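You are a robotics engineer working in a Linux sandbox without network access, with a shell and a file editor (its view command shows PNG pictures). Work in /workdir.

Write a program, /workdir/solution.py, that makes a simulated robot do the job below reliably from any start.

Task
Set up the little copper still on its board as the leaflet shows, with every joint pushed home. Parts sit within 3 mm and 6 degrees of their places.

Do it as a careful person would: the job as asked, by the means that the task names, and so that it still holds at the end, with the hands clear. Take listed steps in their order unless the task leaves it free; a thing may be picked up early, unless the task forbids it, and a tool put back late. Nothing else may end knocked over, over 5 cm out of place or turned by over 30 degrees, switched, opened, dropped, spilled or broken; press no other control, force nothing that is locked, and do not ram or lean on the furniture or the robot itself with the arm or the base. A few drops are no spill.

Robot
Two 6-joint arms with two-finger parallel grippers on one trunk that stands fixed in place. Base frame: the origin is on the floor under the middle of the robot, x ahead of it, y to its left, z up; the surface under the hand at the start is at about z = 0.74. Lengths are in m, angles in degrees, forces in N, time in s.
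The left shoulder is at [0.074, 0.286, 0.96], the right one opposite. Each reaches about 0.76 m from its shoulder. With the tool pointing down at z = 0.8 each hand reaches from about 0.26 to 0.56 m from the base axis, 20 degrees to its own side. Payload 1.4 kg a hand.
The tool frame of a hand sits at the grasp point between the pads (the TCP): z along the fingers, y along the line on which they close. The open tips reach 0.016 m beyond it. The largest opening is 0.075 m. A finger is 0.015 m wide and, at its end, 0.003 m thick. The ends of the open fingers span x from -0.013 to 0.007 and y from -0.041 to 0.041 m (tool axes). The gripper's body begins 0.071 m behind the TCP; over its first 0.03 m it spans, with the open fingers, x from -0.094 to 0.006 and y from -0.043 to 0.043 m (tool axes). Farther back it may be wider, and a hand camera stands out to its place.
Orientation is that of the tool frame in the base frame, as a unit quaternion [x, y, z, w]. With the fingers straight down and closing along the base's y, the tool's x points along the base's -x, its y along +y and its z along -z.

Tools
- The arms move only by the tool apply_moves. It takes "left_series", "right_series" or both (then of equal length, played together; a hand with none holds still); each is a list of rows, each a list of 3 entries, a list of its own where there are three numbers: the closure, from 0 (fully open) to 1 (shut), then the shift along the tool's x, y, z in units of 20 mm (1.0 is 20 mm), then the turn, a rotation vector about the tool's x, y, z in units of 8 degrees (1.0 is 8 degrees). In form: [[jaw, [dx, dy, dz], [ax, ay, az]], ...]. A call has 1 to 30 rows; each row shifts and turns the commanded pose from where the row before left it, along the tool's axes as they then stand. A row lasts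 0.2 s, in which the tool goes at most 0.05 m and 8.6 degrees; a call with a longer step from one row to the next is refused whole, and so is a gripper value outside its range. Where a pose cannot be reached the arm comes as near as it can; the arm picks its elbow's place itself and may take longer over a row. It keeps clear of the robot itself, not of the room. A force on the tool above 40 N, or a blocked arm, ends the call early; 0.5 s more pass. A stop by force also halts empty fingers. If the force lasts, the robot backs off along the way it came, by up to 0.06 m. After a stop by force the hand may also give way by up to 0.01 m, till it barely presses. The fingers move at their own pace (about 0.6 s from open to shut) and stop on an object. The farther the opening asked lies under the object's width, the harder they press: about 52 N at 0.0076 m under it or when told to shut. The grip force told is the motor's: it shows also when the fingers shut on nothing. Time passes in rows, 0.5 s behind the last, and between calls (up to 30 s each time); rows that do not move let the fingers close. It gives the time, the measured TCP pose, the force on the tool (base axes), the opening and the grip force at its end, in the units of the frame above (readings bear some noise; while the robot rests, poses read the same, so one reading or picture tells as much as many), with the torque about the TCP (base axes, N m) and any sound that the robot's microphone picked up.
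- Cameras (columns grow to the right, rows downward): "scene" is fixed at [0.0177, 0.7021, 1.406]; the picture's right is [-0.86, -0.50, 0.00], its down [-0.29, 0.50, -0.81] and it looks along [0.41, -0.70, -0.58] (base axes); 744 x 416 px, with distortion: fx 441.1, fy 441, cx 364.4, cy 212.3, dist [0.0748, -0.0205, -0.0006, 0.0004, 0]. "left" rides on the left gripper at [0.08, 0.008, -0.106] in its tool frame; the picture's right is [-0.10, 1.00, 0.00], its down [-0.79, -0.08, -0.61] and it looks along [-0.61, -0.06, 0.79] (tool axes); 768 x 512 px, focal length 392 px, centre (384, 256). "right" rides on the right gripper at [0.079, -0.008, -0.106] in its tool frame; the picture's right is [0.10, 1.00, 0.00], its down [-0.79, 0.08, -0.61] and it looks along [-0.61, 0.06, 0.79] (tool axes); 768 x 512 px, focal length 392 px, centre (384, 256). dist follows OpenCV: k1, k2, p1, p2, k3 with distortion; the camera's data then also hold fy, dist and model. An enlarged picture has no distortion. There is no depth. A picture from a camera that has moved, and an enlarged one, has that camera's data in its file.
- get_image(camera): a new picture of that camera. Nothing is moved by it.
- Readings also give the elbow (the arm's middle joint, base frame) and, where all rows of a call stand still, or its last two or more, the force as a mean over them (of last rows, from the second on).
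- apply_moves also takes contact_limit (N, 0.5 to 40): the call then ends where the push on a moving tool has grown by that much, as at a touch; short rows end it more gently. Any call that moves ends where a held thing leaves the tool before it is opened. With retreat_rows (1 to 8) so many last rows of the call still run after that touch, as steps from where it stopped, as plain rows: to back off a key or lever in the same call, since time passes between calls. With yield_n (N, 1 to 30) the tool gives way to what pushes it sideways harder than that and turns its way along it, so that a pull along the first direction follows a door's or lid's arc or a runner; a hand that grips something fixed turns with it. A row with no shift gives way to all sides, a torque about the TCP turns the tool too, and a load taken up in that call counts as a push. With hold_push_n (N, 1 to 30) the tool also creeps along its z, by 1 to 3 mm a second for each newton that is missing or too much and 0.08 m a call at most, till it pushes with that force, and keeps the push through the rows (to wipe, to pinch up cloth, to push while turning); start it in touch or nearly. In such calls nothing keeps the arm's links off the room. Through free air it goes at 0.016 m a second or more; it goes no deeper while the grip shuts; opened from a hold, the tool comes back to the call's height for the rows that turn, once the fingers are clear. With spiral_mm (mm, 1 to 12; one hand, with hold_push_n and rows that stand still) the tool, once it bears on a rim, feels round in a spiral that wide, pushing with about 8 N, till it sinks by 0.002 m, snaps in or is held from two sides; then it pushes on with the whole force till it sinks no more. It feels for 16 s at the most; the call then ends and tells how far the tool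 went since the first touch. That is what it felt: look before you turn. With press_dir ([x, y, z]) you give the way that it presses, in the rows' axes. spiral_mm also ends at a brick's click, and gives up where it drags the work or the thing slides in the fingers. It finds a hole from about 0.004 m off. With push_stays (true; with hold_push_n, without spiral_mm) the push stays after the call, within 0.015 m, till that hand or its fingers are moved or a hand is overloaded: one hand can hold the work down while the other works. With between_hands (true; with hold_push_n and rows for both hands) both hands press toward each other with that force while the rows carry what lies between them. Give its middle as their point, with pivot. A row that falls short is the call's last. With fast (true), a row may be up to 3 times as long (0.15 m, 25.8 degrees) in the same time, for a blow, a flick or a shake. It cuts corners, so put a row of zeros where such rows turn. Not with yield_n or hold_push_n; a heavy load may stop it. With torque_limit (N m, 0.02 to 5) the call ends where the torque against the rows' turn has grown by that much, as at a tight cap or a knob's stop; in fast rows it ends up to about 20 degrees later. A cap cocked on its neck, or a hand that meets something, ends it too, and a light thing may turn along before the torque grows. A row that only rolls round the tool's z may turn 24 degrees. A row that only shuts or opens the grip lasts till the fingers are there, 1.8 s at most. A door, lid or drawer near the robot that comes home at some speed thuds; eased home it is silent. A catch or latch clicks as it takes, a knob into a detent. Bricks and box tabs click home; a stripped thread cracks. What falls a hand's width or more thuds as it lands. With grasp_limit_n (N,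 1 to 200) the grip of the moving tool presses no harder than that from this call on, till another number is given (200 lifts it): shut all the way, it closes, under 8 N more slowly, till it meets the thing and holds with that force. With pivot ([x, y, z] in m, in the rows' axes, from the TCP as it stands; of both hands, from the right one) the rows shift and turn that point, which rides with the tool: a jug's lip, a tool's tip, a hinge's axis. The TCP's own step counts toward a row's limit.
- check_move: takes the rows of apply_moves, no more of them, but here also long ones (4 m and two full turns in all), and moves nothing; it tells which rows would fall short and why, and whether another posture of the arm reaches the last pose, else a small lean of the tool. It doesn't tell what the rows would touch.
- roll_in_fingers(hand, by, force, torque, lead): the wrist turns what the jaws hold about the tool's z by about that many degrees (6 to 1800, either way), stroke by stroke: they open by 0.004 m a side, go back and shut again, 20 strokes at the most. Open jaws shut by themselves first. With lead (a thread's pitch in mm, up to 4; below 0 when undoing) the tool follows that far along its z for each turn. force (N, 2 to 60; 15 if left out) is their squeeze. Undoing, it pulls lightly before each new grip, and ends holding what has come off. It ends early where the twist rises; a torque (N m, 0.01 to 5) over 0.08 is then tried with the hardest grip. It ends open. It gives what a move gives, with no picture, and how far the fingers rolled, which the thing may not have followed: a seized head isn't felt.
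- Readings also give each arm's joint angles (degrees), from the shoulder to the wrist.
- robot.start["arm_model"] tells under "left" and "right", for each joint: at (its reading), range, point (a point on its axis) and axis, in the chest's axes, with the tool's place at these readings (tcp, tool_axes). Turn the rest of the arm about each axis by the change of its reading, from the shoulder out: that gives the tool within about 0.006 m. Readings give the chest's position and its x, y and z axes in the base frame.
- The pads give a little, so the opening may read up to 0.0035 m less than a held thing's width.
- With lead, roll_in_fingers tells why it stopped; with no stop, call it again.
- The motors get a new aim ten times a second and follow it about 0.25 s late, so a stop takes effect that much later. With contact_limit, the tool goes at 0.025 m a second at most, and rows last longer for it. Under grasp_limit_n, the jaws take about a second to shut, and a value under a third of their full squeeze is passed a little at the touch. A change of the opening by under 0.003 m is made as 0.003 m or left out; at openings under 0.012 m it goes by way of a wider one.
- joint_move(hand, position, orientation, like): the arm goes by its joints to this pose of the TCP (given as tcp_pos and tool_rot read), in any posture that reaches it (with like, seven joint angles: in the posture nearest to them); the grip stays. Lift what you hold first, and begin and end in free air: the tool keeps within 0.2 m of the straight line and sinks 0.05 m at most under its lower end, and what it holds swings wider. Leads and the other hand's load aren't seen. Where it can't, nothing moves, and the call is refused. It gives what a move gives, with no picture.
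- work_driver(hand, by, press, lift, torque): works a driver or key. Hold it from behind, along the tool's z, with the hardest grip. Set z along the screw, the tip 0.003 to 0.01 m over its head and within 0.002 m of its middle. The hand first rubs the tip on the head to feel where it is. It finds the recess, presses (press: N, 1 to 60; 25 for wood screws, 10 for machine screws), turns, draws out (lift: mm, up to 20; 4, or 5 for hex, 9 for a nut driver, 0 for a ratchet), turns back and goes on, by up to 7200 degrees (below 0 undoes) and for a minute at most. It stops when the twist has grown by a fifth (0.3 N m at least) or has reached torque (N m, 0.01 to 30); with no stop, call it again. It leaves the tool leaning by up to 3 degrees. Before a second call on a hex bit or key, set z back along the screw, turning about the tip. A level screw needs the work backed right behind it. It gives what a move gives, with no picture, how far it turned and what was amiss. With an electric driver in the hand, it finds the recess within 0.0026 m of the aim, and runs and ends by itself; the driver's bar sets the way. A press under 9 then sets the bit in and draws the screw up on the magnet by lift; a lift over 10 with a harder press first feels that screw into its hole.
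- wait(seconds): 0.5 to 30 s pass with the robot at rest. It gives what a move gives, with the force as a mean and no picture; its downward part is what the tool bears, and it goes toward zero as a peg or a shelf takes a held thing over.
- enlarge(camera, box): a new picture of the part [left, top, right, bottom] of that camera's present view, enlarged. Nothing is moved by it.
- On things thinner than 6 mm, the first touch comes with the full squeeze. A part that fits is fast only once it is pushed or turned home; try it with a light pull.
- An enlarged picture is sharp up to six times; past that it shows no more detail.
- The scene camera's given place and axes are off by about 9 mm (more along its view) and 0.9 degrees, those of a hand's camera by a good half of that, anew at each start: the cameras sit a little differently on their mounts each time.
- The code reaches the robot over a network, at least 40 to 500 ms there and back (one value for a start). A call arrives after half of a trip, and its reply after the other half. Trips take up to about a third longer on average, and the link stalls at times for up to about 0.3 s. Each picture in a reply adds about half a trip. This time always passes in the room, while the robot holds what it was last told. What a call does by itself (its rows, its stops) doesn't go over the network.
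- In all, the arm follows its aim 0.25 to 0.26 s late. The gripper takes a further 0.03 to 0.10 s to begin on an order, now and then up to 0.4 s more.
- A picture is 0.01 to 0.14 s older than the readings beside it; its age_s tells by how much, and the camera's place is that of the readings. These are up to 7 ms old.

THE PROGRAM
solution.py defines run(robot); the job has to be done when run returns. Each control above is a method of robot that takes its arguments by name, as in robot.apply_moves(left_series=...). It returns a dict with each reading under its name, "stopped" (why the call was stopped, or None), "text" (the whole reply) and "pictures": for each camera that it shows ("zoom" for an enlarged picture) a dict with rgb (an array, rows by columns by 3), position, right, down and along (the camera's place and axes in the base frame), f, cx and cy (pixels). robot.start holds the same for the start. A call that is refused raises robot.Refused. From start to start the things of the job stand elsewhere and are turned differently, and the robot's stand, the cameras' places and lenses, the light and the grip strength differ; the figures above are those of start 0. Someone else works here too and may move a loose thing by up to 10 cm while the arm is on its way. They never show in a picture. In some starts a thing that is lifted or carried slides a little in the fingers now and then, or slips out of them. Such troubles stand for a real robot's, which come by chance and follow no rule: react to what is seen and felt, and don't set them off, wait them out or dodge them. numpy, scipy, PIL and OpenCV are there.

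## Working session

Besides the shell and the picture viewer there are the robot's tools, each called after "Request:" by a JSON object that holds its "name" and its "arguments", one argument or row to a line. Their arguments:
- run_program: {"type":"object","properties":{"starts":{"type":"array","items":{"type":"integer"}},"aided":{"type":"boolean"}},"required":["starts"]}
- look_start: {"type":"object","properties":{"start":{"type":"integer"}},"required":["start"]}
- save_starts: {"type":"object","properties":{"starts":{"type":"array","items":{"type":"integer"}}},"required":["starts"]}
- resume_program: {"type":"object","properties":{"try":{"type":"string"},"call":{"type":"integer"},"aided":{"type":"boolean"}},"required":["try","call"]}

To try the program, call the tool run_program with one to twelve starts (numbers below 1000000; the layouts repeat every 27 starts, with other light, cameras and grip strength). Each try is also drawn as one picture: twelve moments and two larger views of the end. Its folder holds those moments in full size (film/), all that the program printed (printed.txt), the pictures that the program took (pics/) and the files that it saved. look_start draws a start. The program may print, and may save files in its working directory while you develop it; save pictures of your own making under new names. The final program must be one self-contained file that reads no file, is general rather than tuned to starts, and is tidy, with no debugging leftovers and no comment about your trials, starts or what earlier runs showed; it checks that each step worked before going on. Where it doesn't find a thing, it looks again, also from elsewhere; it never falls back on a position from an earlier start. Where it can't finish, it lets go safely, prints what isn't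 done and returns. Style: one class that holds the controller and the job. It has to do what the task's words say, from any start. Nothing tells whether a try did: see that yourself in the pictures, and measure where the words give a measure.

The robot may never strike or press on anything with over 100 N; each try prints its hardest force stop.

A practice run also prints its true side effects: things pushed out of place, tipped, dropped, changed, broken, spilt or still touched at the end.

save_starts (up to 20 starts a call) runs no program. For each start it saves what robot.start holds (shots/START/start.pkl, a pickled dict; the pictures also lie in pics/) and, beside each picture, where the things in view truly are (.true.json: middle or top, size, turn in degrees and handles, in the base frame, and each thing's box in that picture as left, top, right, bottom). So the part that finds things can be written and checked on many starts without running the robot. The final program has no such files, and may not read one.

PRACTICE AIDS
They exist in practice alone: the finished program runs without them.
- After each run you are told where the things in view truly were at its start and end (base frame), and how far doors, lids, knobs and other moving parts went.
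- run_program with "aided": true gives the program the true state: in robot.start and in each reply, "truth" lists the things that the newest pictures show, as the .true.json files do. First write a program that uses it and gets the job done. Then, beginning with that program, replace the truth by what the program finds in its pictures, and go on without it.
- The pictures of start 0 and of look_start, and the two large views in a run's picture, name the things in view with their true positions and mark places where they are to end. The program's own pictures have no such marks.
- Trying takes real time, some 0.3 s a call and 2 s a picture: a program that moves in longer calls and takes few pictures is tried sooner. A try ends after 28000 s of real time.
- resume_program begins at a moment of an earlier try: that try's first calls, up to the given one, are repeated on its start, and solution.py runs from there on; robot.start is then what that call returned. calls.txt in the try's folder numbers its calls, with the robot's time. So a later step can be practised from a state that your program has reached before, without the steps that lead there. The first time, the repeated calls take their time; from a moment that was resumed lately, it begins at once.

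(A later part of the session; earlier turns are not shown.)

```bash
cd /workdir; cat src/50_arm.py
```

```text
# ---------------------------------------------------------------- arms

SIDE = {"left": 1, "right": -1}
OTHER = {"left": "right", "right": "left"}
JOINT_LOW = np.array([-148, -88, 2, -88, 2, -118]) * DEG
JOINT_HIGH = np.array([173, 118, 175, 88, 178, 118]) * DEG
UPPER_ARM, FOREARM, ELBOW_SET = 0.264, np.hypot(0.245, 0.06), np.arctan2(0.06, 0.245)
WRIST_LINK = 0.074
WRIST_TO_TCP = np.array([0.044, 0.0, 0.1663])
TOOL_AHEAD = np.array([[0.0, 0, 1], [0, 1, 0], [-1, 0, 0]])
FOLDED = np.array([0, -15, 80, 70, 90, 0]) * DEG
PARKED = np.array([-55, -10, 90, 70, 90, 0]) * DEG
FULL_OPENING = 0.075
FAR = 0.03
LOCAL_ERROR = spread(0.55 * MM, 0.13 * DEG)
HAND_BALLS = MM * np.array(
    [(x, y, -73, 19) for x in (-81, -57, -33, -9) for y in (-30, -10, 10, 30)] + [(-82, 0, -95, 24)]
    + [(-44, 0, z, 37) for z in (-105, -135)] + [(x, 0, -121, 13) for x in (0, 20, 40, 60)]
    + [(83, y, -116, 22) for y in (-13, 13)], float)
LINK_BALLS = np.array([(t, 0.05) for t in np.arange(0, 1.01, 0.2)] + [(t, 0.045) for t in np.arange(1.2, 2.01, 0.2)]
                      + [(2.5, 0.042), (3, 0.042), (4, 0.045)])


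def arm_foot(hand):
    return np.array([0.06, 0.3 * SIDE[hand], 0.96])


def bearing(hand, point):
    """Direction and distance of a point, in plan, from the foot of an arm."""
    offset = np.asarray(point)[..., :2] - arm_foot(hand)[:2]
    return np.arctan2(offset[..., 1], offset[..., 0]), norm(offset)


def tool_axes(heading, tilt, roll=0.0):
    """The tool leaning by tilt from straight down, its fingers toward heading."""
    return rot(2, heading) @ rot(1, np.pi / 2 - tilt) @ TOOL_AHEAD @ rot(2, roll)


def forward(hand, q):
    """For joint angles q: the tool's pose, and the places of shoulder, elbow, forearm end, wrist and wrist motor."""
    side = SIDE[hand]
    plane = rot(2, -side * q[..., 0])
    fore = q[..., 1] + q[..., 2] - ELBOW_SET
    pitch = q[..., 1] + q[..., 2] + q[..., 3] - np.pi / 2
    joints = [arm_foot(hand) + 0.02 * plane[..., 0]]
    for length, angle in ((UPPER_ARM, q[..., 1]), (FOREARM, fore), (WRIST_LINK, pitch + np.pi / 2), (0.06, pitch)):
        joints.append(joints[-1] + length * (np.sin(angle)[..., None] * plane[..., 0] + np.cos(angle)[..., None] * UP))
    axes = plane @ rot(1, pitch) @ rot(2, side * (q[..., 4] - np.pi / 2)) @ rot(0, -side * q[..., 5]) @ TOOL_AHEAD
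    return pose(axes, joints[3] + axes @ WRIST_TO_TCP), np.stack(joints, -2)


def backward(hand, tool):
    """Joint angles for tool poses, and the room (radians) left to the nearest limit; below 0 is out of reach."""
    side = SIDE[hand]
    wrist = tool[..., :3, 3] - tool[..., :3, :3] @ WRIST_TO_TCP - arm_foot(hand)
    heading = np.arctan2(wrist[..., 1], wrist[..., 0])
    a = rot(2, -heading) @ tool[..., :3, :3] @ TOOL_AHEAD.T
    pitch = wrap(np.arctan2(-a[..., 2, 0], a[..., 0, 0]) - np.pi / 2) + np.pi / 2
    sway, roll = np.arcsin(np.clip(a[..., 1, 0], -1, 1)), np.arctan2(-a[..., 1, 2], a[..., 1, 1])
    x = norm(wrist[..., :2]) - 0.02 - WRIST_LINK * np.cos(pitch)
    z = wrist[..., 2] + WRIST_LINK * np.sin(pitch)
    cos = (x * x + z * z - UPPER_ARM ** 2 - FOREARM ** 2) / (2 * UPPER_ARM * FOREARM)
    bend = np.arccos(np.clip(cos, -1, 1))
    upper = np.arctan2(x, z) - np.arctan2(FOREARM * np.sin(bend), UPPER_ARM + FOREARM * np.cos(bend))
    elbow = bend + ELBOW_SET
    q = np.stack([-side * heading, upper, elbow, pitch - upper - elbow + np.pi / 2, np.pi / 2 + side * sway, -side * roll], -1)
    room = np.minimum(q - JOINT_LOW, JOINT_HIGH - q).min(-1)
    room = np.minimum(room, np.minimum(bend / 3, (70 * DEG - abs(sway))))
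    room = np.minimum(room, (norm(wrist[..., :2]) - 0.05) * 5)
    return q, np.where(abs(cos) < 1, room, -1.0)


def fault_slopes(hand, q):
    """How far the tool is off its reading for each of an arm's possible faults, at their likely size."""
    tool, joints = forward(hand, q)
    tip, foot, axes = tool[..., :3, 3], arm_foot(hand), np.moveaxis(tool[..., :3, :3], -1, 0)
    shoulder, elbow, forearm, wrist, motor = np.moveaxis(joints, -2, 0)
    across = rot(2, -SIDE[hand] * q[..., 0])[..., 1]
    hinges = [(UP, foot, 0.5), (across, shoulder, 1.0), (across, elbow, 0.6), (across, forearm, 2.6),
              (unit(motor - wrist), wrist, 1.5), (axes[2], wrist, 1.6)]
    hinges += [(axis, foot, 0.8) for axis in np.eye(3)] + [(axis, tip, 0.4) for axis in axes]
    slides = [(axis, 7.0) for axis in np.eye(3)] + [(axis, 2.5) for axis in axes]
    columns = [np.concatenate([np.cross(axis, tip - point), axis + 0 * tip], -1) * size * DEG for axis, point, size in hinges]
    columns += [np.concatenate([axis + 0 * tip, 0 * tip], -1) * size * MM for axis, size in slides]
    return np.stack(columns, -1)


def likeness(q, spell, sightings):
    """How much of the error that the faults leave unexplained a posture shares with sighted ones.

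    A spell is a time with the same load, in which the error is more alike.
    """
    apart = (np.square(q[..., None, :] - np.reshape([s.q for s in sightings], (-1, 6))) * (1, 1, 1, 1, 1, 0.3)).sum(-1)
    return np.exp(-apart / 0.5) * np.array([1 + 2 * (s.spell == spell) for s in sightings])


def learn_faults(arm):
    """Regresses the arm's error on all the sightings of its true pose."""
    if arm.sightings:
        arm.slopes = np.vstack([fault_slopes(arm.hand, s.q) for s in arm.sightings])
        alike = np.array([likeness(s.q, s.spell, arm.sightings) for s in arm.sightings])
        noise = block_diag(*[s.noise for s in arm.sightings])
        arm.gain = np.linalg.inv(arm.slopes @ arm.slopes.T + np.kron(alike, LOCAL_ERROR) + noise)
        arm.weights = arm.gain @ np.concatenate([s.error for s in arm.sightings])


def pose_error(arm, q):
    """The expected step from the tool's pose as read to its true pose."""
    local = likeness(q, arm.spell, arm.sightings) @ arm.weights.reshape(-1, 6) @ LOCAL_ERROR
    return fault_slopes(arm.hand, q) @ (arm.slopes.T @ arm.weights) + local


def pose_doubt(arm, q):
    slopes = fault_slopes(arm.hand, q)
    shared = slopes @ arm.slopes.T + np.kron(likeness(q, arm.spell, arm.sightings), LOCAL_ERROR)
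    return slopes @ slopes.T + 3 * LOCAL_ERROR - shared @ arm.gain @ shared.T + spread(0.6 * MM, 0.15 * DEG)


def sighting(q, spell, reading, tool):
    """What the pictures alone told of a fitted tool's error."""
    sharp = np.linalg.inv(tool.cov)
    noise = np.linalg.inv(sharp - np.linalg.inv(tool.prior) + np.linalg.inv(spread(0.05, 10 * DEG)))
    error = difference(tool.mean, reading) + noise @ sharp @ difference(tool.pose, tool.mean)
    return Rec(q=q, spell=spell, error=error, noise=noise + spread(0.25 * MM, 0.07 * DEG))


def true_tool(arm, q):
    return nudged(forward(arm.hand, q)[0], pose_error(arm, q))


def order_for(arm, tool):
    """The pose to command so that the tool truly gets to these poses, its joint angles and their room."""
    order = tool
    for _ in range(2):
        order = nudged(tool, -pose_error(arm, backward(arm.hand, order)[0]))
    return (order, *backward(arm.hand, order))


def strain(q, room):
    """A cost for postures near a limit or with a far turned wrist."""
    cost = 2 * np.clip(1 - room / (14 * DEG), 0, 1) ** 2 + 4 * np.clip(1 - room / (2.5 * DEG), 0, 1)
    cost = cost + 0.5 * (q[..., 4] - np.pi / 2) ** 2 + 0.12 * q[..., 5] ** 2
    return np.where((room > 0.3 * DEG) & (abs(q[..., 0]) < 105 * DEG), cost, np.inf)


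def hand_pieces(tool, opening):
    """The hand as (shape name, pose) pairs."""
    return [("finger+", tool @ pose(position=(0, opening / 2, 0))),
            ("finger-", tool @ pose(position=(0, -opening / 2, 0))), ("palm", tool), ("lens", tool)]


@lru_cache(None)
def finger_points():
    points = []
    for z in (16, 13, 9, 5, 0, -6, -12, -19, -26, -33, -41, -49, -58):
        back, front, inner, outer = (np.interp(-z, -np.array(FINGER)[:, 0], column) for column in np.array(FINGER).T[1:])
        across = np.linspace(back, front, 2 + int((front - back) / (6 if z > -10 else 12)))
        points += [(x, y, z) for x in across for y in (inner, outer)]
    return np.array(points) * MM


def hand_balls(opening):
    """The hand as balls in the tool's frame, rows of x, y, z and radius; those of the fingers are points."""
    finger = np.c_[finger_points() + (0, opening / 2, 0), np.zeros(len(finger_points()))]
    return np.vstack([HAND_BALLS, finger, finger * (1, -1, 1, 1)])


def link_balls(hand, q):
    """The arm's links as balls: first those of the upper arm."""
    joints = forward(hand, q)[1]
    share = np.array([np.interp(LINK_BALLS[:, 0], range(5), column) for column in np.eye(5)]).T
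    centres = share @ joints
    return np.concatenate([centres, np.broadcast_to(LINK_BALLS[:, 1:], centres.shape[:-1] + (1,))], -1)


def placed_balls(frames, balls):
    centres = apply(frames, balls[:, :3])
    return np.concatenate([centres, np.broadcast_to(balls[:, 3:], centres.shape[:-1] + (1,))], -1)


def gap_to_things(balls, things):
    """The least gap (up to FAR) between each set of balls and the things, which are (name, pose) pairs."""
    flat = balls.reshape(-1, 4)
    gap, low, high = np.full(len(flat), FAR), flat[:, :3].min(0), flat[:, :3].max(0)
    for name, frame in things:
        shape = shape_of(name)
        middle = apply(frame, shape.middle[None])[0]
        if norm(middle - np.clip(middle, low, high)) < shape.radius + FAR + flat[:, 3].max():
            local = apply(inverse(frame), flat[:, :3])
            near = np.flatnonzero(np.maximum(shape.low - local, local - shape.high).max(1) < FAR + flat[:, 3])
            if len(near):
                gap[near] = np.minimum(gap[near], distance(shape, local[near]) - flat[near, 3])
    return gap.reshape(balls.shape[:-1]).min(-1)


def gap_to_table(balls):
    return (balls[..., 2] - balls[..., 3]).min(-1) - TABLE_Z


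def gap_between(balls, others):
    apart = norm(balls[..., :, None, :3] - others[..., None, :, :3]) - balls[..., :, None, 3] - others[..., None, :, 3]
    return apart.min((-1, -2))


def hand_mask(view, opening, margin):
    """The pixels of a hand camera's view that its own hand covers."""
    mask = np.zeros(view.size[::-1], np.uint8)
    for name, frame in hand_pieces(view.carrier.pose, opening)[:2]:
        for piece in SHAPES[name]:
            cover(view, mask, apply(frame, np.array(piece[1]) * MM))
    for half, front in ((opening / MM / 2 + 25, -58), (52, -66)):
        palm = [(x, y, z) for x in (-96, 6) for y in (-half, half) for z in (-85, front)]
        cover(view, mask, apply(view.carrier.pose, np.array(palm) * MM))
    return np.uint8(cv2.distanceTransform(1 - mask, cv2.DIST_L2, 3) <= margin * view.f / 0.11)


def rows_for(poses, jaw):
    """The rows of apply_moves that lead through commanded poses."""
    steps = inverse(poses[:-1]) @ poses[1:]
    return [[jaw, (step[:3, 3] / 0.02).tolist(), (rotvec(step[:3, :3]) / (8 * DEG)).tolist()] for step in steps]


def between(start, end, count):
    """Poses on the straight way from start to end, without start."""
    return nudged(start, np.outer(np.arange(1, count + 1) / count, difference(end, start)))


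def paced(poses, pace, ease):
    """Poses, one for each row, along a way: no step is over pace, and the first and last steps are shorter."""
    steps = [difference(b, a) for a, b in zip(poses, poses[1:])]
    effort = np.r_[0, np.cumsum([max(norm(s[:3]) / pace, norm(s[3:]) / min(7 * DEG, 5 * pace), 1e-9) for s in steps])]
    count = int(np.ceil(effort[-1] + 2 * ease))
    speed = np.minimum(np.minimum(np.arange(1, count + 1), np.arange(count, 0, -1)) / (ease + 1), 1)
    at = np.interp(np.cumsum(speed) / speed.sum() * effort[-1], effort, np.arange(len(poses)))
    index = np.minimum(at.astype(int), len(steps) - 1)
    return np.concatenate([poses[:1], nudged(poses[index], np.array(steps)[index] * (at - index)[:, None])])
```

```bash
cd /workdir; cat src/80_class.py
```

```text
# ---------------------------------------------------------------- the controller

class Trouble(Exception):
    """A step did not work and has to be tried anew."""


class StillBuilder:
    def __init__(self, robot):
        self.robot = robot
        self.random = np.random.default_rng(0)
        self.things = {}
        self.bulk = [("platform", standing(0, 0))]
        self.seated = []
        self.lost = set()
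        self.searching = True
        self.worker = None
        self.arms = {hand: Rec(hand=hand, sightings=[], spell=0, slopes=np.zeros((0, 18)), gain=np.zeros((0, 0)),
                               weights=np.zeros(0), tool=body(np.eye(4)), jaw=0.0, holds=None, grasp=None,
                               bears=False, failures=[]) for hand in SIDE}
        self.take_readings(robot.start)
        for hand, arm in self.arms.items():
            arm.command = arm.reading
            picture = (robot.start["pictures"] or {}).get(hand)  #DBG
            if not picture: continue  #DBG
            picture = robot.start["pictures"][hand]
            arm.mount, arm.focal = inverse(arm.reading) @ camera_pose(picture), picture["f"]

    # ------------------------------------------------------------ readings and plain moves

    def call(self, control, **arguments):
        reply = getattr(self.robot, control)(**arguments)
        self.take_readings(reply)
        dbg_call(self, control, arguments, reply)  #DBG
        return reply

    def take_readings(self, reply):
        for hand, arm in self.arms.items():
            if reply.get(hand + "_tcp_pos") is not None:
                arm.reading = pose(Rotation.from_quat(reply[hand + "_tool_rot"]).as_matrix(), reply[hand + "_tcp_pos"])
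                arm.q = np.delete(reply[hand + "_joint angles"], 2) * DEG
                arm.width = reply[hand + "_gripper_width"]
                arm.force = np.array(reply.get(hand + "_mean force") or reply[hand + "_contact_force"], float)
                self.predict(arm)

    def predict(self, arm):
        """Sets the tool, and what it holds, where the readings say they truly are."""
        arm.tool.pose = nudged(arm.reading, pose_error(arm, arm.q))
        if arm.holds:
            self.things[arm.holds].pose = arm.tool.pose @ self.things[arm.holds].mean

    def play(self, arm, poses, **limits):
        """Runs the hand through commanded poses, one a row. Gives the reason if it was stopped."""
        rows = rows_for(poses, arm.jaw)
        for first in range(0, len(rows), 30):
            reply = self.call("apply_moves", **{arm.hand + "_series": rows[first:first + 30]}, **limits)
            arm.command = arm.reading if reply["stopped"] else poses[min(first + 30, len(rows))]
            self.check_grips("left the tool" in (reply["stopped"] or ""))
            if reply["stopped"]:
                return reply["stopped"]
        return None

    def check_grips(self, left=False):
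        """Makes sure that a held part is still between the fingers."""
        for arm in self.arms.values():
            name = arm.holds
            if name and (left or arm.width < max(arm.held_width - 4 * MM, 0.4 * arm.held_width)):
                arm.holds, arm.spell = None, arm.spell + 1
                self.lose(name)
                raise Trouble(f"the {name} slipped out of the {arm.hand} hand")

    def slide(self, arm, tool, pace=0.012, **limits):
        """Moves the tool straight to a true pose."""
        return self.play(arm, paced(np.array([arm.command, order_for(arm, tool)[0]]), pace, 1), **limits)

    def settle(self, arm, tool, tolerance=0.5 * MM):
        """In free air: takes up what the arm has come to rest short of a true pose."""
        for _ in range(3):
            miss = difference(tool, arm.tool.pose)
            if norm(miss[:3]) < tolerance and norm(miss[3:]) < 10 * tolerance:
                break
            arm.command = arm.reading
            self.slide(arm, tool)
        miss = difference(tool, arm.tool.pose)
        if norm(miss[:3]) > 5 * MM or norm(miss[3:]) > 3 * DEG:
            raise Trouble(f"the {arm.hand} hand did not get to its place")

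    def open_to(self, arm, width, **limits):
        arm.jaw = float(np.clip(1 - width / FULL_OPENING, 0, 1))
        self.call("apply_moves", **{arm.hand + "_series": [[arm.jaw, [0, 0, 0], [0, 0, 0]]]}, **limits)

    # ------------------------------------------------------------ keeping clear

    def other(self, arm):
        return self.arms[OTHER[arm.hand]]

    def known(self, without=()):
        """The things that are taken to be where they were last seen."""
        return {name: thing for name, thing in self.things.items() if name not in [*without, *self.lost]}

    def lose(self, name):
        """Notes that a thing is not where it was; its last pose is kept as the place to search round."""
        self.lost.add(name)
        self.seated = [other for other in self.seated if other != name]

    def obstacles(self, without=()):
        held = [arm.holds for arm in self.arms.values()]
        return self.bulk + [(name, thing.pose) for name, thing in self.known([*without, *held]).items()]

    def around(self, arm):
        """The obstacles, with the other hand and what it holds among them."""
        other = self.other(arm)
        held = [(other.holds, self.things[other.holds].pose)] if other.holds else []
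        return self.obstacles() + hand_pieces(other.tool.pose, other.width) + held

    def hazards(self):
        """The spaces in which things may lie unseen."""
        zones = [("haze", pose(position=self.things[name].pose[:3, 3])) for name in self.lost]
        return zones + [("unknown", standing(0, 0))] * self.searching

    def gaps(self, arm, q, tools, opening, obstacles, load=None, alone=False):
        """The least gap, for each posture, between the arm (with a load, given as points) and all else."""
        own = hand_balls(opening)
        if load is not None:
            own = np.vstack([own, np.pad(load, ((0, 0), (0, 1)))])
        links = link_balls(arm.hand, q)
        balls = np.concatenate([placed_balls(tools, own), links[:, 5:]], 1)
        gap = np.minimum(gap_to_things(balls, obstacles), gap_to_table(balls))
        coarse = np.concatenate([balls[:, :len(HAND_BALLS)], balls[:, len(HAND_BALLS):len(own):8]], 1)
        gap = np.minimum(gap, gap_between(coarse, links[:, :6]))
        if not alone:
            other = self.other(arm)
            its = hand_balls(other.width)
            its = placed_balls(other.tool.pose, np.vstack([HAND_BALLS, its[len(HAND_BALLS)::8]]))
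            its = np.vstack([its, link_balls(other.hand, other.q)] + (
                [np.pad(apply(self.things[other.holds].pose, shape_of(other.holds).coarse[::6]), ((0, 0), (0, 1)))] if other.holds else []))
            gap = np.minimum(gap, gap_between(np.concatenate([coarse, links], 1), its) - 0.015)
        return gap

    def load_of(self, arm):
        return apply(self.things[arm.holds].mean, shape_of(arm.holds).coarse) if arm.holds else None

    def way(self, arm, goal):
        """Joint angles along a free way from where the arm is to the goal's."""
        start, load = arm.q, self.load_of(arm)
        ends = np.array([start, goal])
        tips = true_tool(arm, ends)
        groups = [(things, self.gaps(arm, ends, tips, arm.width, things, load)) for things in (self.obstacles(), self.hazards()) if things]

        def leg(a, b):
            return a + np.linspace(0, 1, 2 + int(abs(b - a).max() / (3 * DEG) + norm(b[:3] - a[:3]) / (3 * DEG)))[1:, None] * (b - a)

        def free(vias):
            q = np.vstack([start] + [leg(a, b) for a, b in zip([start, *vias], [*vias, goal])])
            for some in (q[::5], q):
                tools = true_tool(arm, some)
                from_ends = norm(tools[:, None, :3, 3] - tips[:, :3, 3])
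                for things, room in groups:
                    wanted = np.minimum((room - 2 * MM + 0.15 * from_ends).min(1), 0.018)
                    if (self.gaps(arm, some, tools, arm.width, things, load) < wanted).any():
                        return None
            return q

        def raised(q, height):
            above, spare = backward(arm.hand, shifted(forward(arm.hand, q)[0], height * UP))
            return above if spare > 2 * DEG else q - (0, 2.2 * height, 0, 0, 0, 0)

        lowest = [min(apply(tip, points)[:, 2].min() for points in (finger_points(), load) if points is not None) for tip in tips]
        clear = np.clip(np.minimum(TABLE_Z + (CARRY if arm.holds else CRUISE) - np.array(lowest), norm(tips[1, :2, 3] - tips[0, :2, 3])), 0, None)
        lifts = [sorted({0, low, low / 2, low + 0.04, low + 0.1, low + 0.16}) for low in clear]
        heights = sorted(((a, b) for a in lifts[0] for b in lifts[1]),
                         key=lambda pair: sum(pair) + 9 * np.clip(clear - pair, 0, None).sum())
        choices = [[raised(start, a), raised(goal, b)] for a, b in heights]
        for _ in range(80):
            via = (start + goal + FOLDED) / 3 + self.random.normal(0, (0.5, 0.35, 0.3, 0.3, 0.2, 0.4))
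            first, last = self.random.choice((0, 0.05, 0.12), 2)
            choices.append([raised(start, first), np.clip(via, JOINT_LOW + 0.2, JOINT_HIGH - 0.2), raised(goal, last)])
        for vias in choices:
            if (backward(arm.hand, forward(arm.hand, np.array(vias))[0])[1] > 0).all() and (q := free(vias)) is not None:
                return q
        return None

    def travel(self, arm, tool):
        """Takes the tool through free air to a true pose."""
        self.follow(arm, order_for(arm, tool)[1])
        self.settle(arm, tool, 2.5 * MM)

    def follow(self, arm, goal):
        q = self.way(arm, goal)
        if q is None:
            raise Trouble(f"no free way for the {arm.hand} hand")
        poses = forward(arm.hand, q)[0]
        if self.play(arm, paced(np.concatenate([poses, poses[-1:]]), 0.025 if arm.holds else 0.035, 2)):
            raise Trouble(f"the {arm.hand} arm met something on its way")

    def park(self, arm):
        if norm(arm.q - PARKED) > 0.1:
            self.follow(arm, PARKED)

    # ------------------------------------------------------------ looking

    def view_of(self, arm, picture, carrier):
        view, other = make_view(picture, carrier, arm.mount), self.other(arm)
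        view.hidden = hand_mask(view, arm.width + MM * bool(arm.holds), 1.5 * MM)
        for ball in link_balls(other.hand, other.q):
            cover(view, view.hidden, ball[None, :3], 1.15 * ball[3])
        view.screens = [(name, frame, 2 * MM) for name, frame in hand_pieces(other.tool.pose, other.width)]
        return view

    def snap(self, arm):
        """A view of a hand's camera; its carrier is the tool, expected where the readings say."""
        picture = self.call("get_image", camera=arm.hand)["pictures"][arm.hand]
        arm.tool.mean, arm.tool.prior = arm.tool.pose.copy(), pose_doubt(arm, arm.q) + arm.bears * spread(2 * MM, 0.4 * DEG)
        return self.view_of(arm, picture, arm.tool)

    def close_up(self, arm, view, points):
        """An enlarged view of the points, or None if they do not show."""
        pixels, depth = project(view, points)
        pixels = pixels[(depth > 0.03) & (pixels > 0).all(1) & (pixels < view.size).all(1)]
        if len(pixels) < 3:
            return None
        half = np.maximum(np.ptp(pixels, axis=0) / 2 + 8, (64, 43))
        middle = (pixels.min(0) + pixels.max(0)) / 2
        box = np.clip(np.r_[middle - half, middle + half], 0, np.tile(view.size, 2))
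        picture = self.call("enlarge", camera=arm.hand, box=[int(v) for v in box])["pictures"]["zoom"]
        return self.view_of(arm, picture, arm.tool)

    def look(self, arms, focus=None):
        """Takes pictures (also enlarged ones of the focus points) and brings hands and things into line with them."""
        views, resting = [self.snap(arm) for arm in arms], self.known()
        self.check_grips()
        support = fit(views, resting, (6, 4, 3, 2))
        for arm in arms:
            if arm.holds and backing(support, arm.holds)[1] < 0.6:
                self.find_in_hand(arm, views)
                fit(views, resting, (4, 3, 2, 1.5))
        close = [] if focus is None else [self.close_up(arm, view, focus) for arm, view in zip(arms, views)]
        close = [view for view in close if view is not None]
        support = fit(views + close, resting, (6, 4, 3, 2, 1.5, 1.5) if close else (1.5, 1.2))
        for k, arm in enumerate(arms):
            length, share = backing({key: v for key, v in support.items() if key[0] == k and key[1] != arm.holds})
            if length > 150 and share > 0.4 and not arm.bears:
                arm.sightings = arm.sightings[-70:] + [sighting(arm.q, arm.spell, arm.reading, arm.tool)]
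                learn_faults(arm)
        dbg_look(self, arms, views + close, resting, support)  #DBG
        self.remember(resting, support)
        return views + close, support

    def remember(self, things, support):
        """Makes the fitted poses the ones to expect, and notes which things were not where they should be."""
        for name, thing in things.items():
            length, share = backing(support, name)
            if name in [arm.holds for arm in self.arms.values()]:
                if share > 0.35:
                    thing.mean, thing.prior = inverse(thing.parent.pose) @ thing.pose, thing.cov + GRIP_DRIFT
            elif thing.parent is None:
                if length > 100 and share < 0.3:
                    self.lose(name)
                    thing.pose = thing.mean.copy()
                elif length > 20:
                    step = difference(thing.pose, thing.mean) * (1, 1, 0, 0, 0, 1)
                    thing.mean = nudged(thing.mean, step) if is_level(thing.mean) else thing.pose.copy()
                    thing.prior = table_doubt(thing.mean, 0.7 * MM, 0.7 * DEG)
        for arm in self.arms.values():
            self.predict(arm)

    def find_in_hand(self, arm, views):
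        """Searches for a part that may have slid or turned between the pads."""
        name, thing, tool = arm.holds, self.things[arm.holds], arm.tool.pose
        pivot = pose(position=apply(thing.mean, arm.grasp.middle[None])[0])
        turns = np.mgrid[-12:13:12, -48:49:8, 0:1].reshape(3, -1).T * DEG
        slides = np.mgrid[-16:17:2, 0:1, -8:19:2].reshape(3, -1).T * MM
        frames = tool @ pivot @ pose(turn(turns)) @ inverse(pivot) @ thing.mean
        shifts = np.tile(slides @ tool[:3, :3].T, (len(turns), 1, 1))
        axes, others = np.kron(np.eye(2), tool[:3, :3]), self.known([name])
        finds = [try_place(views, name, frame, others, axes @ GRIP_DOUBT @ axes.T)
                 for frame in [thing.pose] + hunt(views, name, frames, shifts, 8, 0.1 * norm(turns)[:, None] + 2 * norm(slides))]
        best = best_of(finds)
        log("in hand", name, " ".join("%.2f/%.0f" % (f.support, f.length) for f in finds), difference(inverse(tool) @ best.pose, thing.mean) * np.repeat((1000, 1 / DEG), 3))  #DBG
        if best.support > max(finds[0].support + 0.05, 0.4):
            thing.pose, thing.mean, thing.prior = best.pose, inverse(tool) @ best.pose, GRIP_DOUBT

    def vantage(self, arm, point, rises, ranges, worth, tries=25):
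        """A true tool pose, clear of everything, from which the camera sees the point well."""
        count, uniform = 4000, self.random.uniform
        rise, far = uniform(*rises, count) * DEG, uniform(*ranges, count)
        where = np.c_[uniform(-0.45, 0.45, count), uniform(-0.48, -0.3, count), np.ones(count)]
        facing = tool_axes(bearing(arm.hand, point)[0] + uniform(-2, 2, count), np.pi / 2 - rise - 16 * DEG, uniform(-0.5, 0.5, count))
        eye = point - far[:, None] * unit(np.einsum("nij,nj->ni", facing @ arm.mount[:3, :3], where))
        tools = pose(facing, eye - facing @ arm.mount[:3, 3])
        _, q, room = order_for(arm, tools)
        costs = strain(q, room) + 2 * far + 0.15 * norm(q - arm.q) + 0.3 * abs(where[:, 0])
        order = [k for k in np.argsort(costs)[:600] if np.isfinite(costs[k])]
        best, obstacles = (np.inf, None), self.obstacles() + self.hazards()
        for some in np.array_split(self.random.permutation(order), 20):
            if len(some) and tries > 0:
                for k in some[self.gaps(arm, q[some], tools[some], arm.width, obstacles) > 0.015][:4]:
                    tries -= 1
                    best = min(best, (costs[k] - worth(self.sketch(arm, tools[k])), tools[k]), key=lambda pair: pair[0])
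        return best[1]

    def sketch(self, arm, tool):
        """The view, without a picture, that a hand's camera would have from a pose."""
        blank = {"rgb": np.zeros((64, 96, 3), np.uint8), "f": arm.focal / 8, "cx": 48, "cy": 32}
        return self.view_of(arm, blank, body(tool))

    def shown_share(self, view, name, frame, zone=None):
        """The share of a thing's edges, of those near the points zone if given, that nothing hides in the view."""
        others = [(n, thing.pose, 0.0) for n, thing in self.known([name]).items()]
        bare = altered(view, screens=[], hidden=0 * view.hidden, f=view.f / 4)
        lengths = []
        for edges in (visible_edges(view, name, frame, others), visible_edges(bare, name, frame)):
            near = 1 if zone is None else norm(apply(frame, edges.points)[:, None] - zone).min(1, initial=9) < 0.02
            lengths.append((edges.lengths * edges.trust * near).sum())
        return lengths[0] / (lengths[1] + 1e-6)
```

```bash
cd /workdir; cat src/82_survey.py src/83_plan.py
```

```text
    # ------------------------------------------------------------ finding the things

    def calibrate_mount(self, arm):
        """Measures how the camera sits on the hand, from where the fingers show in its picture."""
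        view = make_view(self.call("get_image", camera=arm.hand)["pictures"][arm.hand], None)
        view.hidden[int(0.77 * view.size[1]):] = 1
        fingers = {name: body(frame) for name, frame in hand_pieces(np.eye(4), arm.width)[:2]}
        doubt = spread(3.5 * MM, 0.4 * DEG) + np.outer(*[np.r_[6 * MM * arm.mount[:3, 2], 0, 0, 0]] * 2)
        fits = [(0.5, arm.mount)]
        for shift in np.mgrid[-6:7:4, -6:7:4, -18:19:6].reshape(3, -1).T * MM:
            view.carrier = body(arm.mount, doubt)
            view.carrier.pose = arm.mount @ pose(position=shift)
            fits.append((backing(fit([view], fingers, (8, 6, 5, 4, 3, 2, 2, 1.5)))[1], view.carrier.pose))
        log("mount", arm.hand, max(f[0] for f in fits), difference(max(fits, key=lambda pair: pair[0])[1], arm.mount) * 1000)  #DBG
        arm.mount = max(fits, key=lambda pair: pair[0])[1]

    def survey_view(self, arm, x, y, z, heading, tilt):
        """Takes a view from a pose, given for the left hand. The view keeps its own carrier and readings."""
        side = SIDE[arm.hand]
        q, _ = backward(arm.hand, pose(tool_axes(side * heading * DEG, tilt * DEG), (x, side * y, z)))
        self.follow(arm, q)
        view = self.snap(arm)
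        view.carrier = body(arm.tool.pose, arm.tool.prior)
        view.arm, view.q, view.reading = arm, arm.q, arm.reading
        return view

    def adjust(self, views, reaches):
        """Fits survey views and the things found so far, and learns the arms' errors from them."""
        for arm in self.arms.values():
            arm.sightings = [s for s in arm.sightings if s.spell >= 0]
        support = fit(views, self.things, reaches)
        for k, view in enumerate(views):
            length, share = backing({key: v for key, v in support.items() if key[0] == k})
            view.good = length > 200 and share > 0.45
            if view.good:
                view.arm.sightings.append(sighting(view.q, -1, view.reading, view.carrier))
        for arm in self.arms.values():
            learn_faults(arm)
            self.predict(arm)
        for view in views:
            expected = nudged(view.reading, pose_error(view.arm, view.q))
            view.carrier.mean, view.carrier.prior = expected, 2 * pose_doubt(view.arm, view.q)
            if not view.good:
                view.carrier.pose = expected.copy()
        return support

    def survey(self):
        """Looks over the whole table with both hands' cameras."""
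        views = []
        for arm in self.arms.values():
            self.park(self.other(arm))
            self.calibrate_mount(arm)
            self.open_to(arm, 0.0, grasp_limit_n=10)
            views += [self.survey_view(arm, *place) for place in SURVEY]
        return views

    def find_board(self, views):
        """Finds the board while the cameras' poses are still in doubt, and corrects them by it."""
        low, best = np.array([0.12, -0.6]), Rec(support=0.0)
        for _, frame in likely_places(table_share(views, low, (160, 300), []), low, "board", np.eye(4), 4):
            trial = Rec(views=[altered(view, carrier=body(view.carrier.pose, view.carrier.prior)) for view in views],
                        board=on_table(frame, 0.02, 8 * DEG))
            showing = [view for view in trial.views if self.shown_share(view, "board", frame) > 0.4]
            for view in showing:
                aim(view, {"board": trial.board}, 50, 4)
            if showing:
                trial.support = backing(fit(showing, {"board": trial.board}, (12, 10, 8, 6, 4, 3, 2, 1.5)))[1]
                best = max(best, trial, key=lambda t: t.support)
        if best.support < 0.4:
            raise Trouble("the board is not to be seen")
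        self.things["board"] = best.board
        for view, fitted in zip(views, best.views):
            view.carrier.pose = fitted.carrier.pose
        self.adjust(views, (3, 2, 1.5))

    def accept(self, finds, least):
        """Takes over, the best first, the finds that show well enough and lie where nothing else does."""
        log("finds", " ".join("%s %.2f(%.0f)" % (f.name[:5], f.support, lean_of(f.pose) / DEG) for f in sorted(finds, key=lambda find: -find.support)[:16]))  #DBG
        for find in sorted(finds, key=lambda find: -find.support):
            others = [(name, thing.pose) for name, thing in self.known().items()]
            if find.support > least and find.name not in self.known() and not overlaps(find.name, find.pose, others):
                self.put_on_record(find.name, on_table(find.pose, 5 * MM, 4 * DEG))

    def put_on_record(self, name, thing):
        """Notes a thing's new place; the parts that sit on it have gone along."""
        old, self.things[name] = self.things.get(name), thing
        self.lost.discard(name)
        for other, child in list(self.things.items()):
            if old is not None and child.parent is old:
                self.put_on_record(other, body(thing.pose @ child.mean, child.prior, thing))

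    def in_holder(self, views):
        """The best find of the neck in its holder, which may have been seen the wrong way round."""
        places = self.things["pipe holder"].pose @ pose(rot(2, (0, np.pi))) @ NECK_IN_HOLDER
        return best_of(try_place(views, "neck", place, {}) for place in places)

    def find_things(self, views):
        """Finds all the things in the survey's views; each round corrects the cameras' poses for the next."""
        self.find_board(views)
        for least in (0.33, 0.36, 0.36):
            wanted = [(name, np.eye(4)) for name in [*PARTS, *FIXTURES] if name not in [*self.things, "neck"]]
            self.accept(search(views, wanted, self.things), least)
            if "pipe holder" in self.things and "neck" not in self.things:
                neck = self.in_holder(views).pose
                self.put_on_record("neck", on_table(neck, 5 * MM, 4 * DEG))
                self.put_on_record("pipe holder", on_table(neck @ inverse(NECK_IN_HOLDER), 5 * MM, 4 * DEG))
            for view in views:
                if not view.good:
                    aim(view, self.things, 12, 2)
            support = self.adjust(views, (6, 4, 3, 2, 1.5))
            log("shares", " ".join("%s %.0f/%.2f" % (n[:5], *backing(support, n)) for n in self.things))  #DBG
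            self.things = {name: thing for name, thing in self.things.items() if backing(support, name)[1] > 0.35}
        self.remember(self.things, support)
        self.find_bulk(views)
        self.searching = False
        dbg_survey(self, views)  #DBG

    def find_bulk(self, views):
        """Finds the edge of the arms' platform, and the leaflet and the bottles from where they hide the table."""
        frames, shifts = pose(rot(2, np.arange(-4, 4.1, 0.5) * DEG), (0, 0, TABLE_Z)), np.outer(np.arange(-20, 21, 2) * MM, X)
        platform = hunt(views, "platform", frames, np.tile(shifts, (len(frames), 1, 1)), 1)[0]
        log("platform", platform[:2, 3] * 1000, yaw_of(platform) / DEG)  #DBG
        low, others = np.array([0.5, -0.8]), [(name, thing.pose) for name, thing in self.things.items()]
        self.bulk, share = [("platform", platform)], table_share(views, low, (125, 400), others)
        for name, sought, levels in (("leaflet", "leaflet", 1), ("bottles", "bottle", 3)):
            for score, frame in likely_places(share[:levels], low, sought, np.eye(4), 5):
                if score > 0.2 and frame[0, 3] > 0.62 and not overlaps(sought, frame, self.obstacles(), 0.02):
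                    self.bulk.append((name, frame))
                    log("bulk", name, "%.2f" % score, frame[:2, 3], round(yaw_of(frame) / DEG))  #DBG
                    break

    # ------------------------------------------------------------ finding a thing again

    def shown_spots(self, view, spots):
        """Which of the spots on the table a view shows."""
        hidden = view.hidden.copy()
        for name, frame, *_ in view.screens + [(name, thing.pose) for name, thing in self.known(["board"]).items()]:
            cover(view, hidden, apply(frame, shape_of(name).coarse))
        pixels, depth = project(view, spots)
        return in_picture(altered(view, hidden=hidden), pixels, depth) * np.minimum(0.35 / abs(depth), 1)

    def new_views(self, point, ranges, worth, views, focus=None):
        """Looks at a point from a side that the views so far lack. Gives a wide view, and a close one of the focus."""
        arm = min(self.arms.values(), key=lambda arm: bearing(arm.hand, point)[1] - 0.08 * (arm is self.worker))
        eyes = np.reshape([lens_of(view)[:3, 3] for view in views], (-1, 3))
        self.park(self.other(arm))
        self.open_to(arm, 0.0, grasp_limit_n=10)
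        tool = self.vantage(arm, point, (25, 75), ranges,
                            lambda view: 4 * worth(view) + 12 * norm(eyes - lens_of(view)[:3, 3]).min(initial=0.15))
        if tool is None:
            return []
        self.travel(arm, tool)
        return [altered(view, carrier=body(arm.tool.pose), slack=arm.tool.cov + spread(0.3 * MM, 0.08 * DEG))
                for view in self.look([arm], focus)[0]]

    def refind(self, name):
        """Looks for a thing that is lost or missing: round its last place first, then farther and farther off."""
        spots = np.array([(x, y, TABLE_Z + 0.01) for x in np.arange(0.17, 0.8, 0.03) for y in np.arange(-0.66, 0.67, 0.03)])
        hope, views, examined = np.full(len(spots), 0.015), [], []
        if name in self.things:
            hope += np.exp(-np.square(norm((spots - self.things[name].pose[:3, 3])[:, :2]) / 0.11))
        for arm in self.arms.values():
            self.rise(arm)
        for count in range(1, 17):
            point = spots[(np.exp(-np.square(norm(spots[:, None] - spots) / 0.08)) @ hope).argmax()]
            new = self.new_views(point, (0.26, 0.5), lambda view: self.shown_spots(view, spots) @ hope / hope.sum(), views)
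            hope *= 1 - 0.55 * (self.shown_spots(new[0], spots) if new else norm(spots - point) < 0.1)
            views += new
            if len(views) > 2 and (count < 6 or count % 2 == 0):
                tried = [(find.name, find.pose) for find in examined]
                finds = [find for find in self.seek(name, views, count < 6) if not overlaps(name, find.pose, tried, 2 * MM)]
                examined += [self.examine(best_of(finds))] if finds else []
                if examined and examined[-1].support > 0.52:
                    break
        finds = [find for find in examined if find.support > 0.4]
        if finds:
            self.note(best_of(finds))
        dbg_found(self, name, views)  #DBG
        if not finds:
            raise Trouble(f"the {name} is nowhere to be seen")

    def likely(self, finds, known):
        """The finds that show fairly well and lie where nothing else does."""
        others = [(name, thing.pose) for name, thing in known.items() if name != "pipe holder"]
        log("finds", " ".join("%.2f(%.0f)" % (f.support, lean_of(f.pose) / DEG) for f in sorted(finds, key=lambda find: -find.support)[:12]))  #DBG
        return [find for find in finds if find.support > 0.3 and not overlaps(find.name, find.pose, others)]

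    def seek(self, name, views, thorough):
        """Tries a thing in its old place, on its seat and all over the table; if thorough, also on other things near by."""
        known = self.known(self.seated if name == "board" else ())
        finds = search(views, [(name, rest) for rest in resting_poses(name)], known)
        if name in PARTS and finds:
            finds += hunt_fallen(views, name, middle_of(name, best_of(finds).pose), 0.016, known)
        if name in self.things:
            finds.append(try_place(views, name, self.things[name].pose, known, LOOSE_DOUBT if name in PARTS else None))
        if name == "neck" and "pipe holder" in known:
            finds.append(self.in_holder(views))
        if self.has_base(name):
            finds.append(self.on_seat(name, views))
        if thorough and name in PARTS and name in self.things and max(find.support for find in finds) < 0.6:
            finds += hunt_fallen(views, name, middle_of(name, self.things[name].pose), 0.072, known)
        return self.likely(finds, known)

    def examine(self, find):
        """Looks closely at a find from three sides. Gives what fits best there."""
        name, views, middle = find.name, [], middle_of(find.name, find.pose)
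        points = middle + (shape_of(name).radius + 0.01) * BALL
        for _ in range(3):
            views += self.new_views(middle, (0.22, 0.42), lambda view: self.shown_share(view, name, find.pose), views, points)
        known = self.known(self.seated if name == "board" else ())
        wide = [view for view in views if view.f < 1.2 * self.arms["left"].focal]
        finds = [try_place(wide, name, find.pose, known, find.doubt)]
        if name in PARTS:
            finds += hunt_fallen(wide, name, middle, 0.02, known)
        finds = [try_place(views, name, other.pose, known, other.doubt, 6) for other in finds]
        dbg_examined(self, views, best_of(finds))  #DBG
        return best_of(self.likely(finds, known) or [altered(find, support=0.0)])

    def has_base(self, name):
        return name in PARTS and PARTS[name].base in ["board", *self.seated] and (name != "neck" or "worm" in self.seated)

    def note(self, find):
        """Records where a thing was found: home on its base, askew on it, or lying loose."""
        name, frame = find.name, find.pose
        off = difference(frame, self.aligned(name, frame)) if self.has_base(name) else np.ones(6)
        if norm(off[:2]) < 0.02 and -5 * MM < off[2] < PARTS[name].over:
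            doubt = spread(0.5 * MM, 0.3 * DEG) if is_home(off) else SEAT_DOUBT
            self.put_on_record(name, body(frame, doubt, self.things[PARTS[name].base]))
            self.seated += [name] * (is_home(off) and name not in self.seated)
        else:
            self.put_on_record(name, on_table(levelled(name, frame), 3 * MM, 3 * DEG))

    # ------------------------------------------------------------ choosing grasps

    def place(self, name, frame, grasps, over=LIFT, opening=open_width, rough=False):
        """A pose of a part, with a cost for each hand, twin and grasp; nearness to things is added when it matters."""
        frames = frame @ twins(name, 12 if rough else 36)
        tools = frames[:, None] @ np.array([grasp.frame for grasp in grasps])
        costs = np.full((2,) + tools.shape[:2], np.inf, np.float32)
        tip = np.array([open_width(grasp.width) / 2 for grasp in grasps]) * abs(tools[..., 2, 1]) - 0.016 * tools[..., 2, 2]
        likely = (tools[..., 2, 2] < 0.6) & (tools[..., 2, 3] - tip > TABLE_Z)
        likely[likely] = gap_to_table(placed_balls(tools[likely], HAND_BALLS[[0, 3, 12, 15, -2, -1]])) > 0
        tools = tools[likely]
        for cost, arm in zip(costs, self.arms.values()):
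            if len(tools):
                posture = backward(arm.hand, tools) if rough else order_for(arm, tools)[1:]
                tried = [2 * np.exp(-np.square((tools - tool) * (2, 2, 2, 20)).sum((1, 2))) for tool in arm.failures]
                cost[likely] = strain(*posture) + 2 * tools[:, 2, 1] ** 2 + sum(tried)
        return Rec(name=name, frames=frames, costs=costs, least=costs.min(1), checked=np.isinf(costs), over=over,
                   opening=opening)

    def nearness(self, arm, tools, opening, obstacles):
        """A cost for the nearness to things and limits on a way of the tool."""
        _, q, room = order_for(arm, tools)
        if room.min() < 0 or (gap := self.gaps(arm, q, tools, opening, obstacles, alone=True).min()) < -0.5 * MM:
            return np.inf
        return np.interp(gap / MM, (-0.5, 1.1, 1.2, 4, 9), (8, 3, 0.6, 0.25, 0)) + 0.25 * strain(q, room).max()

    def way_in(self, arm, tool, opening, obstacles):
        """Where the open fingers best come from to a grasp, from above or from behind: its cost and direction."""
        above = unit(UP - tool[2, 1] * tool[:3, 1] - 0.15 * tool[:3, 2])
        best = (np.inf, -tool[:3, 2])
        for fee, direction in ((0.0, above), (0.3, unit(above - tool[:3, 2])), (0.4, -tool[:3, 2])):
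            if fee < best[0]:
                tools = shifted(tool, np.outer((0, 0.008, 0.02, APPROACH), direction))
                best = min(best, (fee + self.nearness(arm, tools, opening, obstacles), direction), key=lambda way: way[0])
        return best

    def check_grasp(self, place, hand, grasps, number):
        """Adds the cost of nearness for a grasp's best twin at a place. Gives whether that was still to do."""
        index = (hand, place.costs[hand, :, number].argmin(), number)
        if place.checked[index]:
            return False
        arm, grasp, frame = list(self.arms.values())[hand], grasps[number], place.frames[index[1]]
        tool, obstacles = frame @ grasp.frame, self.obstacles([place.name])
        cost = self.nearness(arm, shifted(tool, np.outer((0, 0.5, 1), place.over * UP)), grasp.width, obstacles)
        if np.isfinite(cost):
            cost += self.way_in(arm, tool, place.opening(grasp.width), obstacles + [(place.name, frame)])[0]
        place.costs[hand, ~place.checked[hand, :, number], number] += 0.1 * min(cost, 2)
        place.costs[index] += cost
        place.checked[index], place.least[hand, number] = True, place.costs[hand, :, number].min()
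        return True

    def seat_of(self, name):
        """The pose that a part has to end in."""
        if name == "neck":
            ends = [apply(self.things[n].pose, np.array([[0, 0, z * MM]]))[0] for n, z in (("dome", 49), ("worm", 70))]
            along = ends[1] - ends[0]
            return pose(rot(2, np.arctan2(along[1], along[0])), np.r_[np.mean(ends, 0)[:2], ends[0][2] - 21 * MM])
        return self.things[PARTS[name].base].pose @ PARTS[name].seat

    def lift_for(self, name):
        """How far a part has to rise to be free: more if it lies on its base."""
        return LIFT if self.things[name].parent is None else PARTS[name].over

    def free_spots(self, name):
        """Places on the table, handy for the arms, where a part may be put down for a new grasp."""
        spots = np.array([(x, y, TABLE_Z) for x in np.arange(0.3, 0.6, 0.02) for y in np.arange(-0.5, 0.51, 0.02)])
        balls = np.c_[spots + 0.015 * UP, np.full(len(spots), shape_of(name).radius + 0.005)]
        gap = gap_to_things(balls[:, None], self.obstacles([name]))
        chosen = []
        for wish in [(x, y) for x in (0.34, 0.48) for y in (-0.35, -0.15, 0.0, 0.15, 0.35)]:
            cost = np.where(gap > 0.005, norm(spots[:, :2] - wish) - 3 * gap, np.inf)
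            if cost.min() < 0.1 and all(norm(spots[cost.argmin()] - spot) > 0.05 for spot in chosen):
                chosen.append(spots[cost.argmin()])
        return chosen

    def stops_for(self, name, grasps, tipping):
        """The ways to lay a part on the table, or to let it tip over there, and take it anew: (put, take, fee)."""
        stops = []
        for spot in self.free_spots(name):
            for rest in rests_of(name):
                for yaw in np.arange(0, 1 if is_level(rest.pose) and name not in SYMMETRY else 360, 45) * DEG:
                    frame = standing(*spot[:2], yaw)
                    take = self.place(name, frame @ rest.pose, grasps, rough=True)
                    stops.append((take, take, 2.0 if is_level(rest.pose) else 3.5))
                    stops += [(self.place(name, frame @ tipped, grasps, rough=True), take, 5.0) for tipped in rest.tipped if tipping]
        return stops

    def plan(self, name):
        """Chooses hand and grasp for a part, and where to put it: on its seat, or on the table to take it anew."""
        thing, arms, grasps = self.things[name], list(self.arms.values()), grasps_of(name)
        holders = [k for k, arm in enumerate(arms) if arm.holds]
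        if holders:
            grasps = grasps + [altered(arms[holders[0]].grasp, frame=inverse(thing.mean))]
        start = self.place(name, thing.pose, grasps, self.lift_for(name))
        if holders:
            start.checked[:], start.least[:], start.least[holders[0], -1] = True, np.inf, 0.0
        seat = self.place(name, self.seat_of(name), grasps, PARTS[name].over, release_width)
        own = np.array([grasp.cost for grasp in grasps], np.float32)
        for level, enough in enumerate((GOOD_ENOUGH, 3 * GOOD_ENOUGH, 1e3)):
            stops = self.stops_for(name, grasps, level > 1) if level else []
            for count in range(5000):
                cost, legs = cheapest_route(start, seat, stops, own)
                if cost > enough or not any([self.check_grasp(place, hand, grasps, number)
                                             for hand, number, *places in legs for place in places]):
                    break
            if cost <= enough:
                break
        if not legs:
            raise Trouble(f"no grasp takes the {name} to its place")
        hand, number, _, put = legs[0]
        first, last = (place.frames[place.costs[hand, :, number].argmin()] for place in (start, put))
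        plan = Rec(arm=arms[hand], grasp=grasps[number], twin=inverse(thing.pose) @ first, goal=last, at_seat=put is seat)
        dbg_plan(self, name, plan, cost, legs, count)  #DBG
        return plan
```

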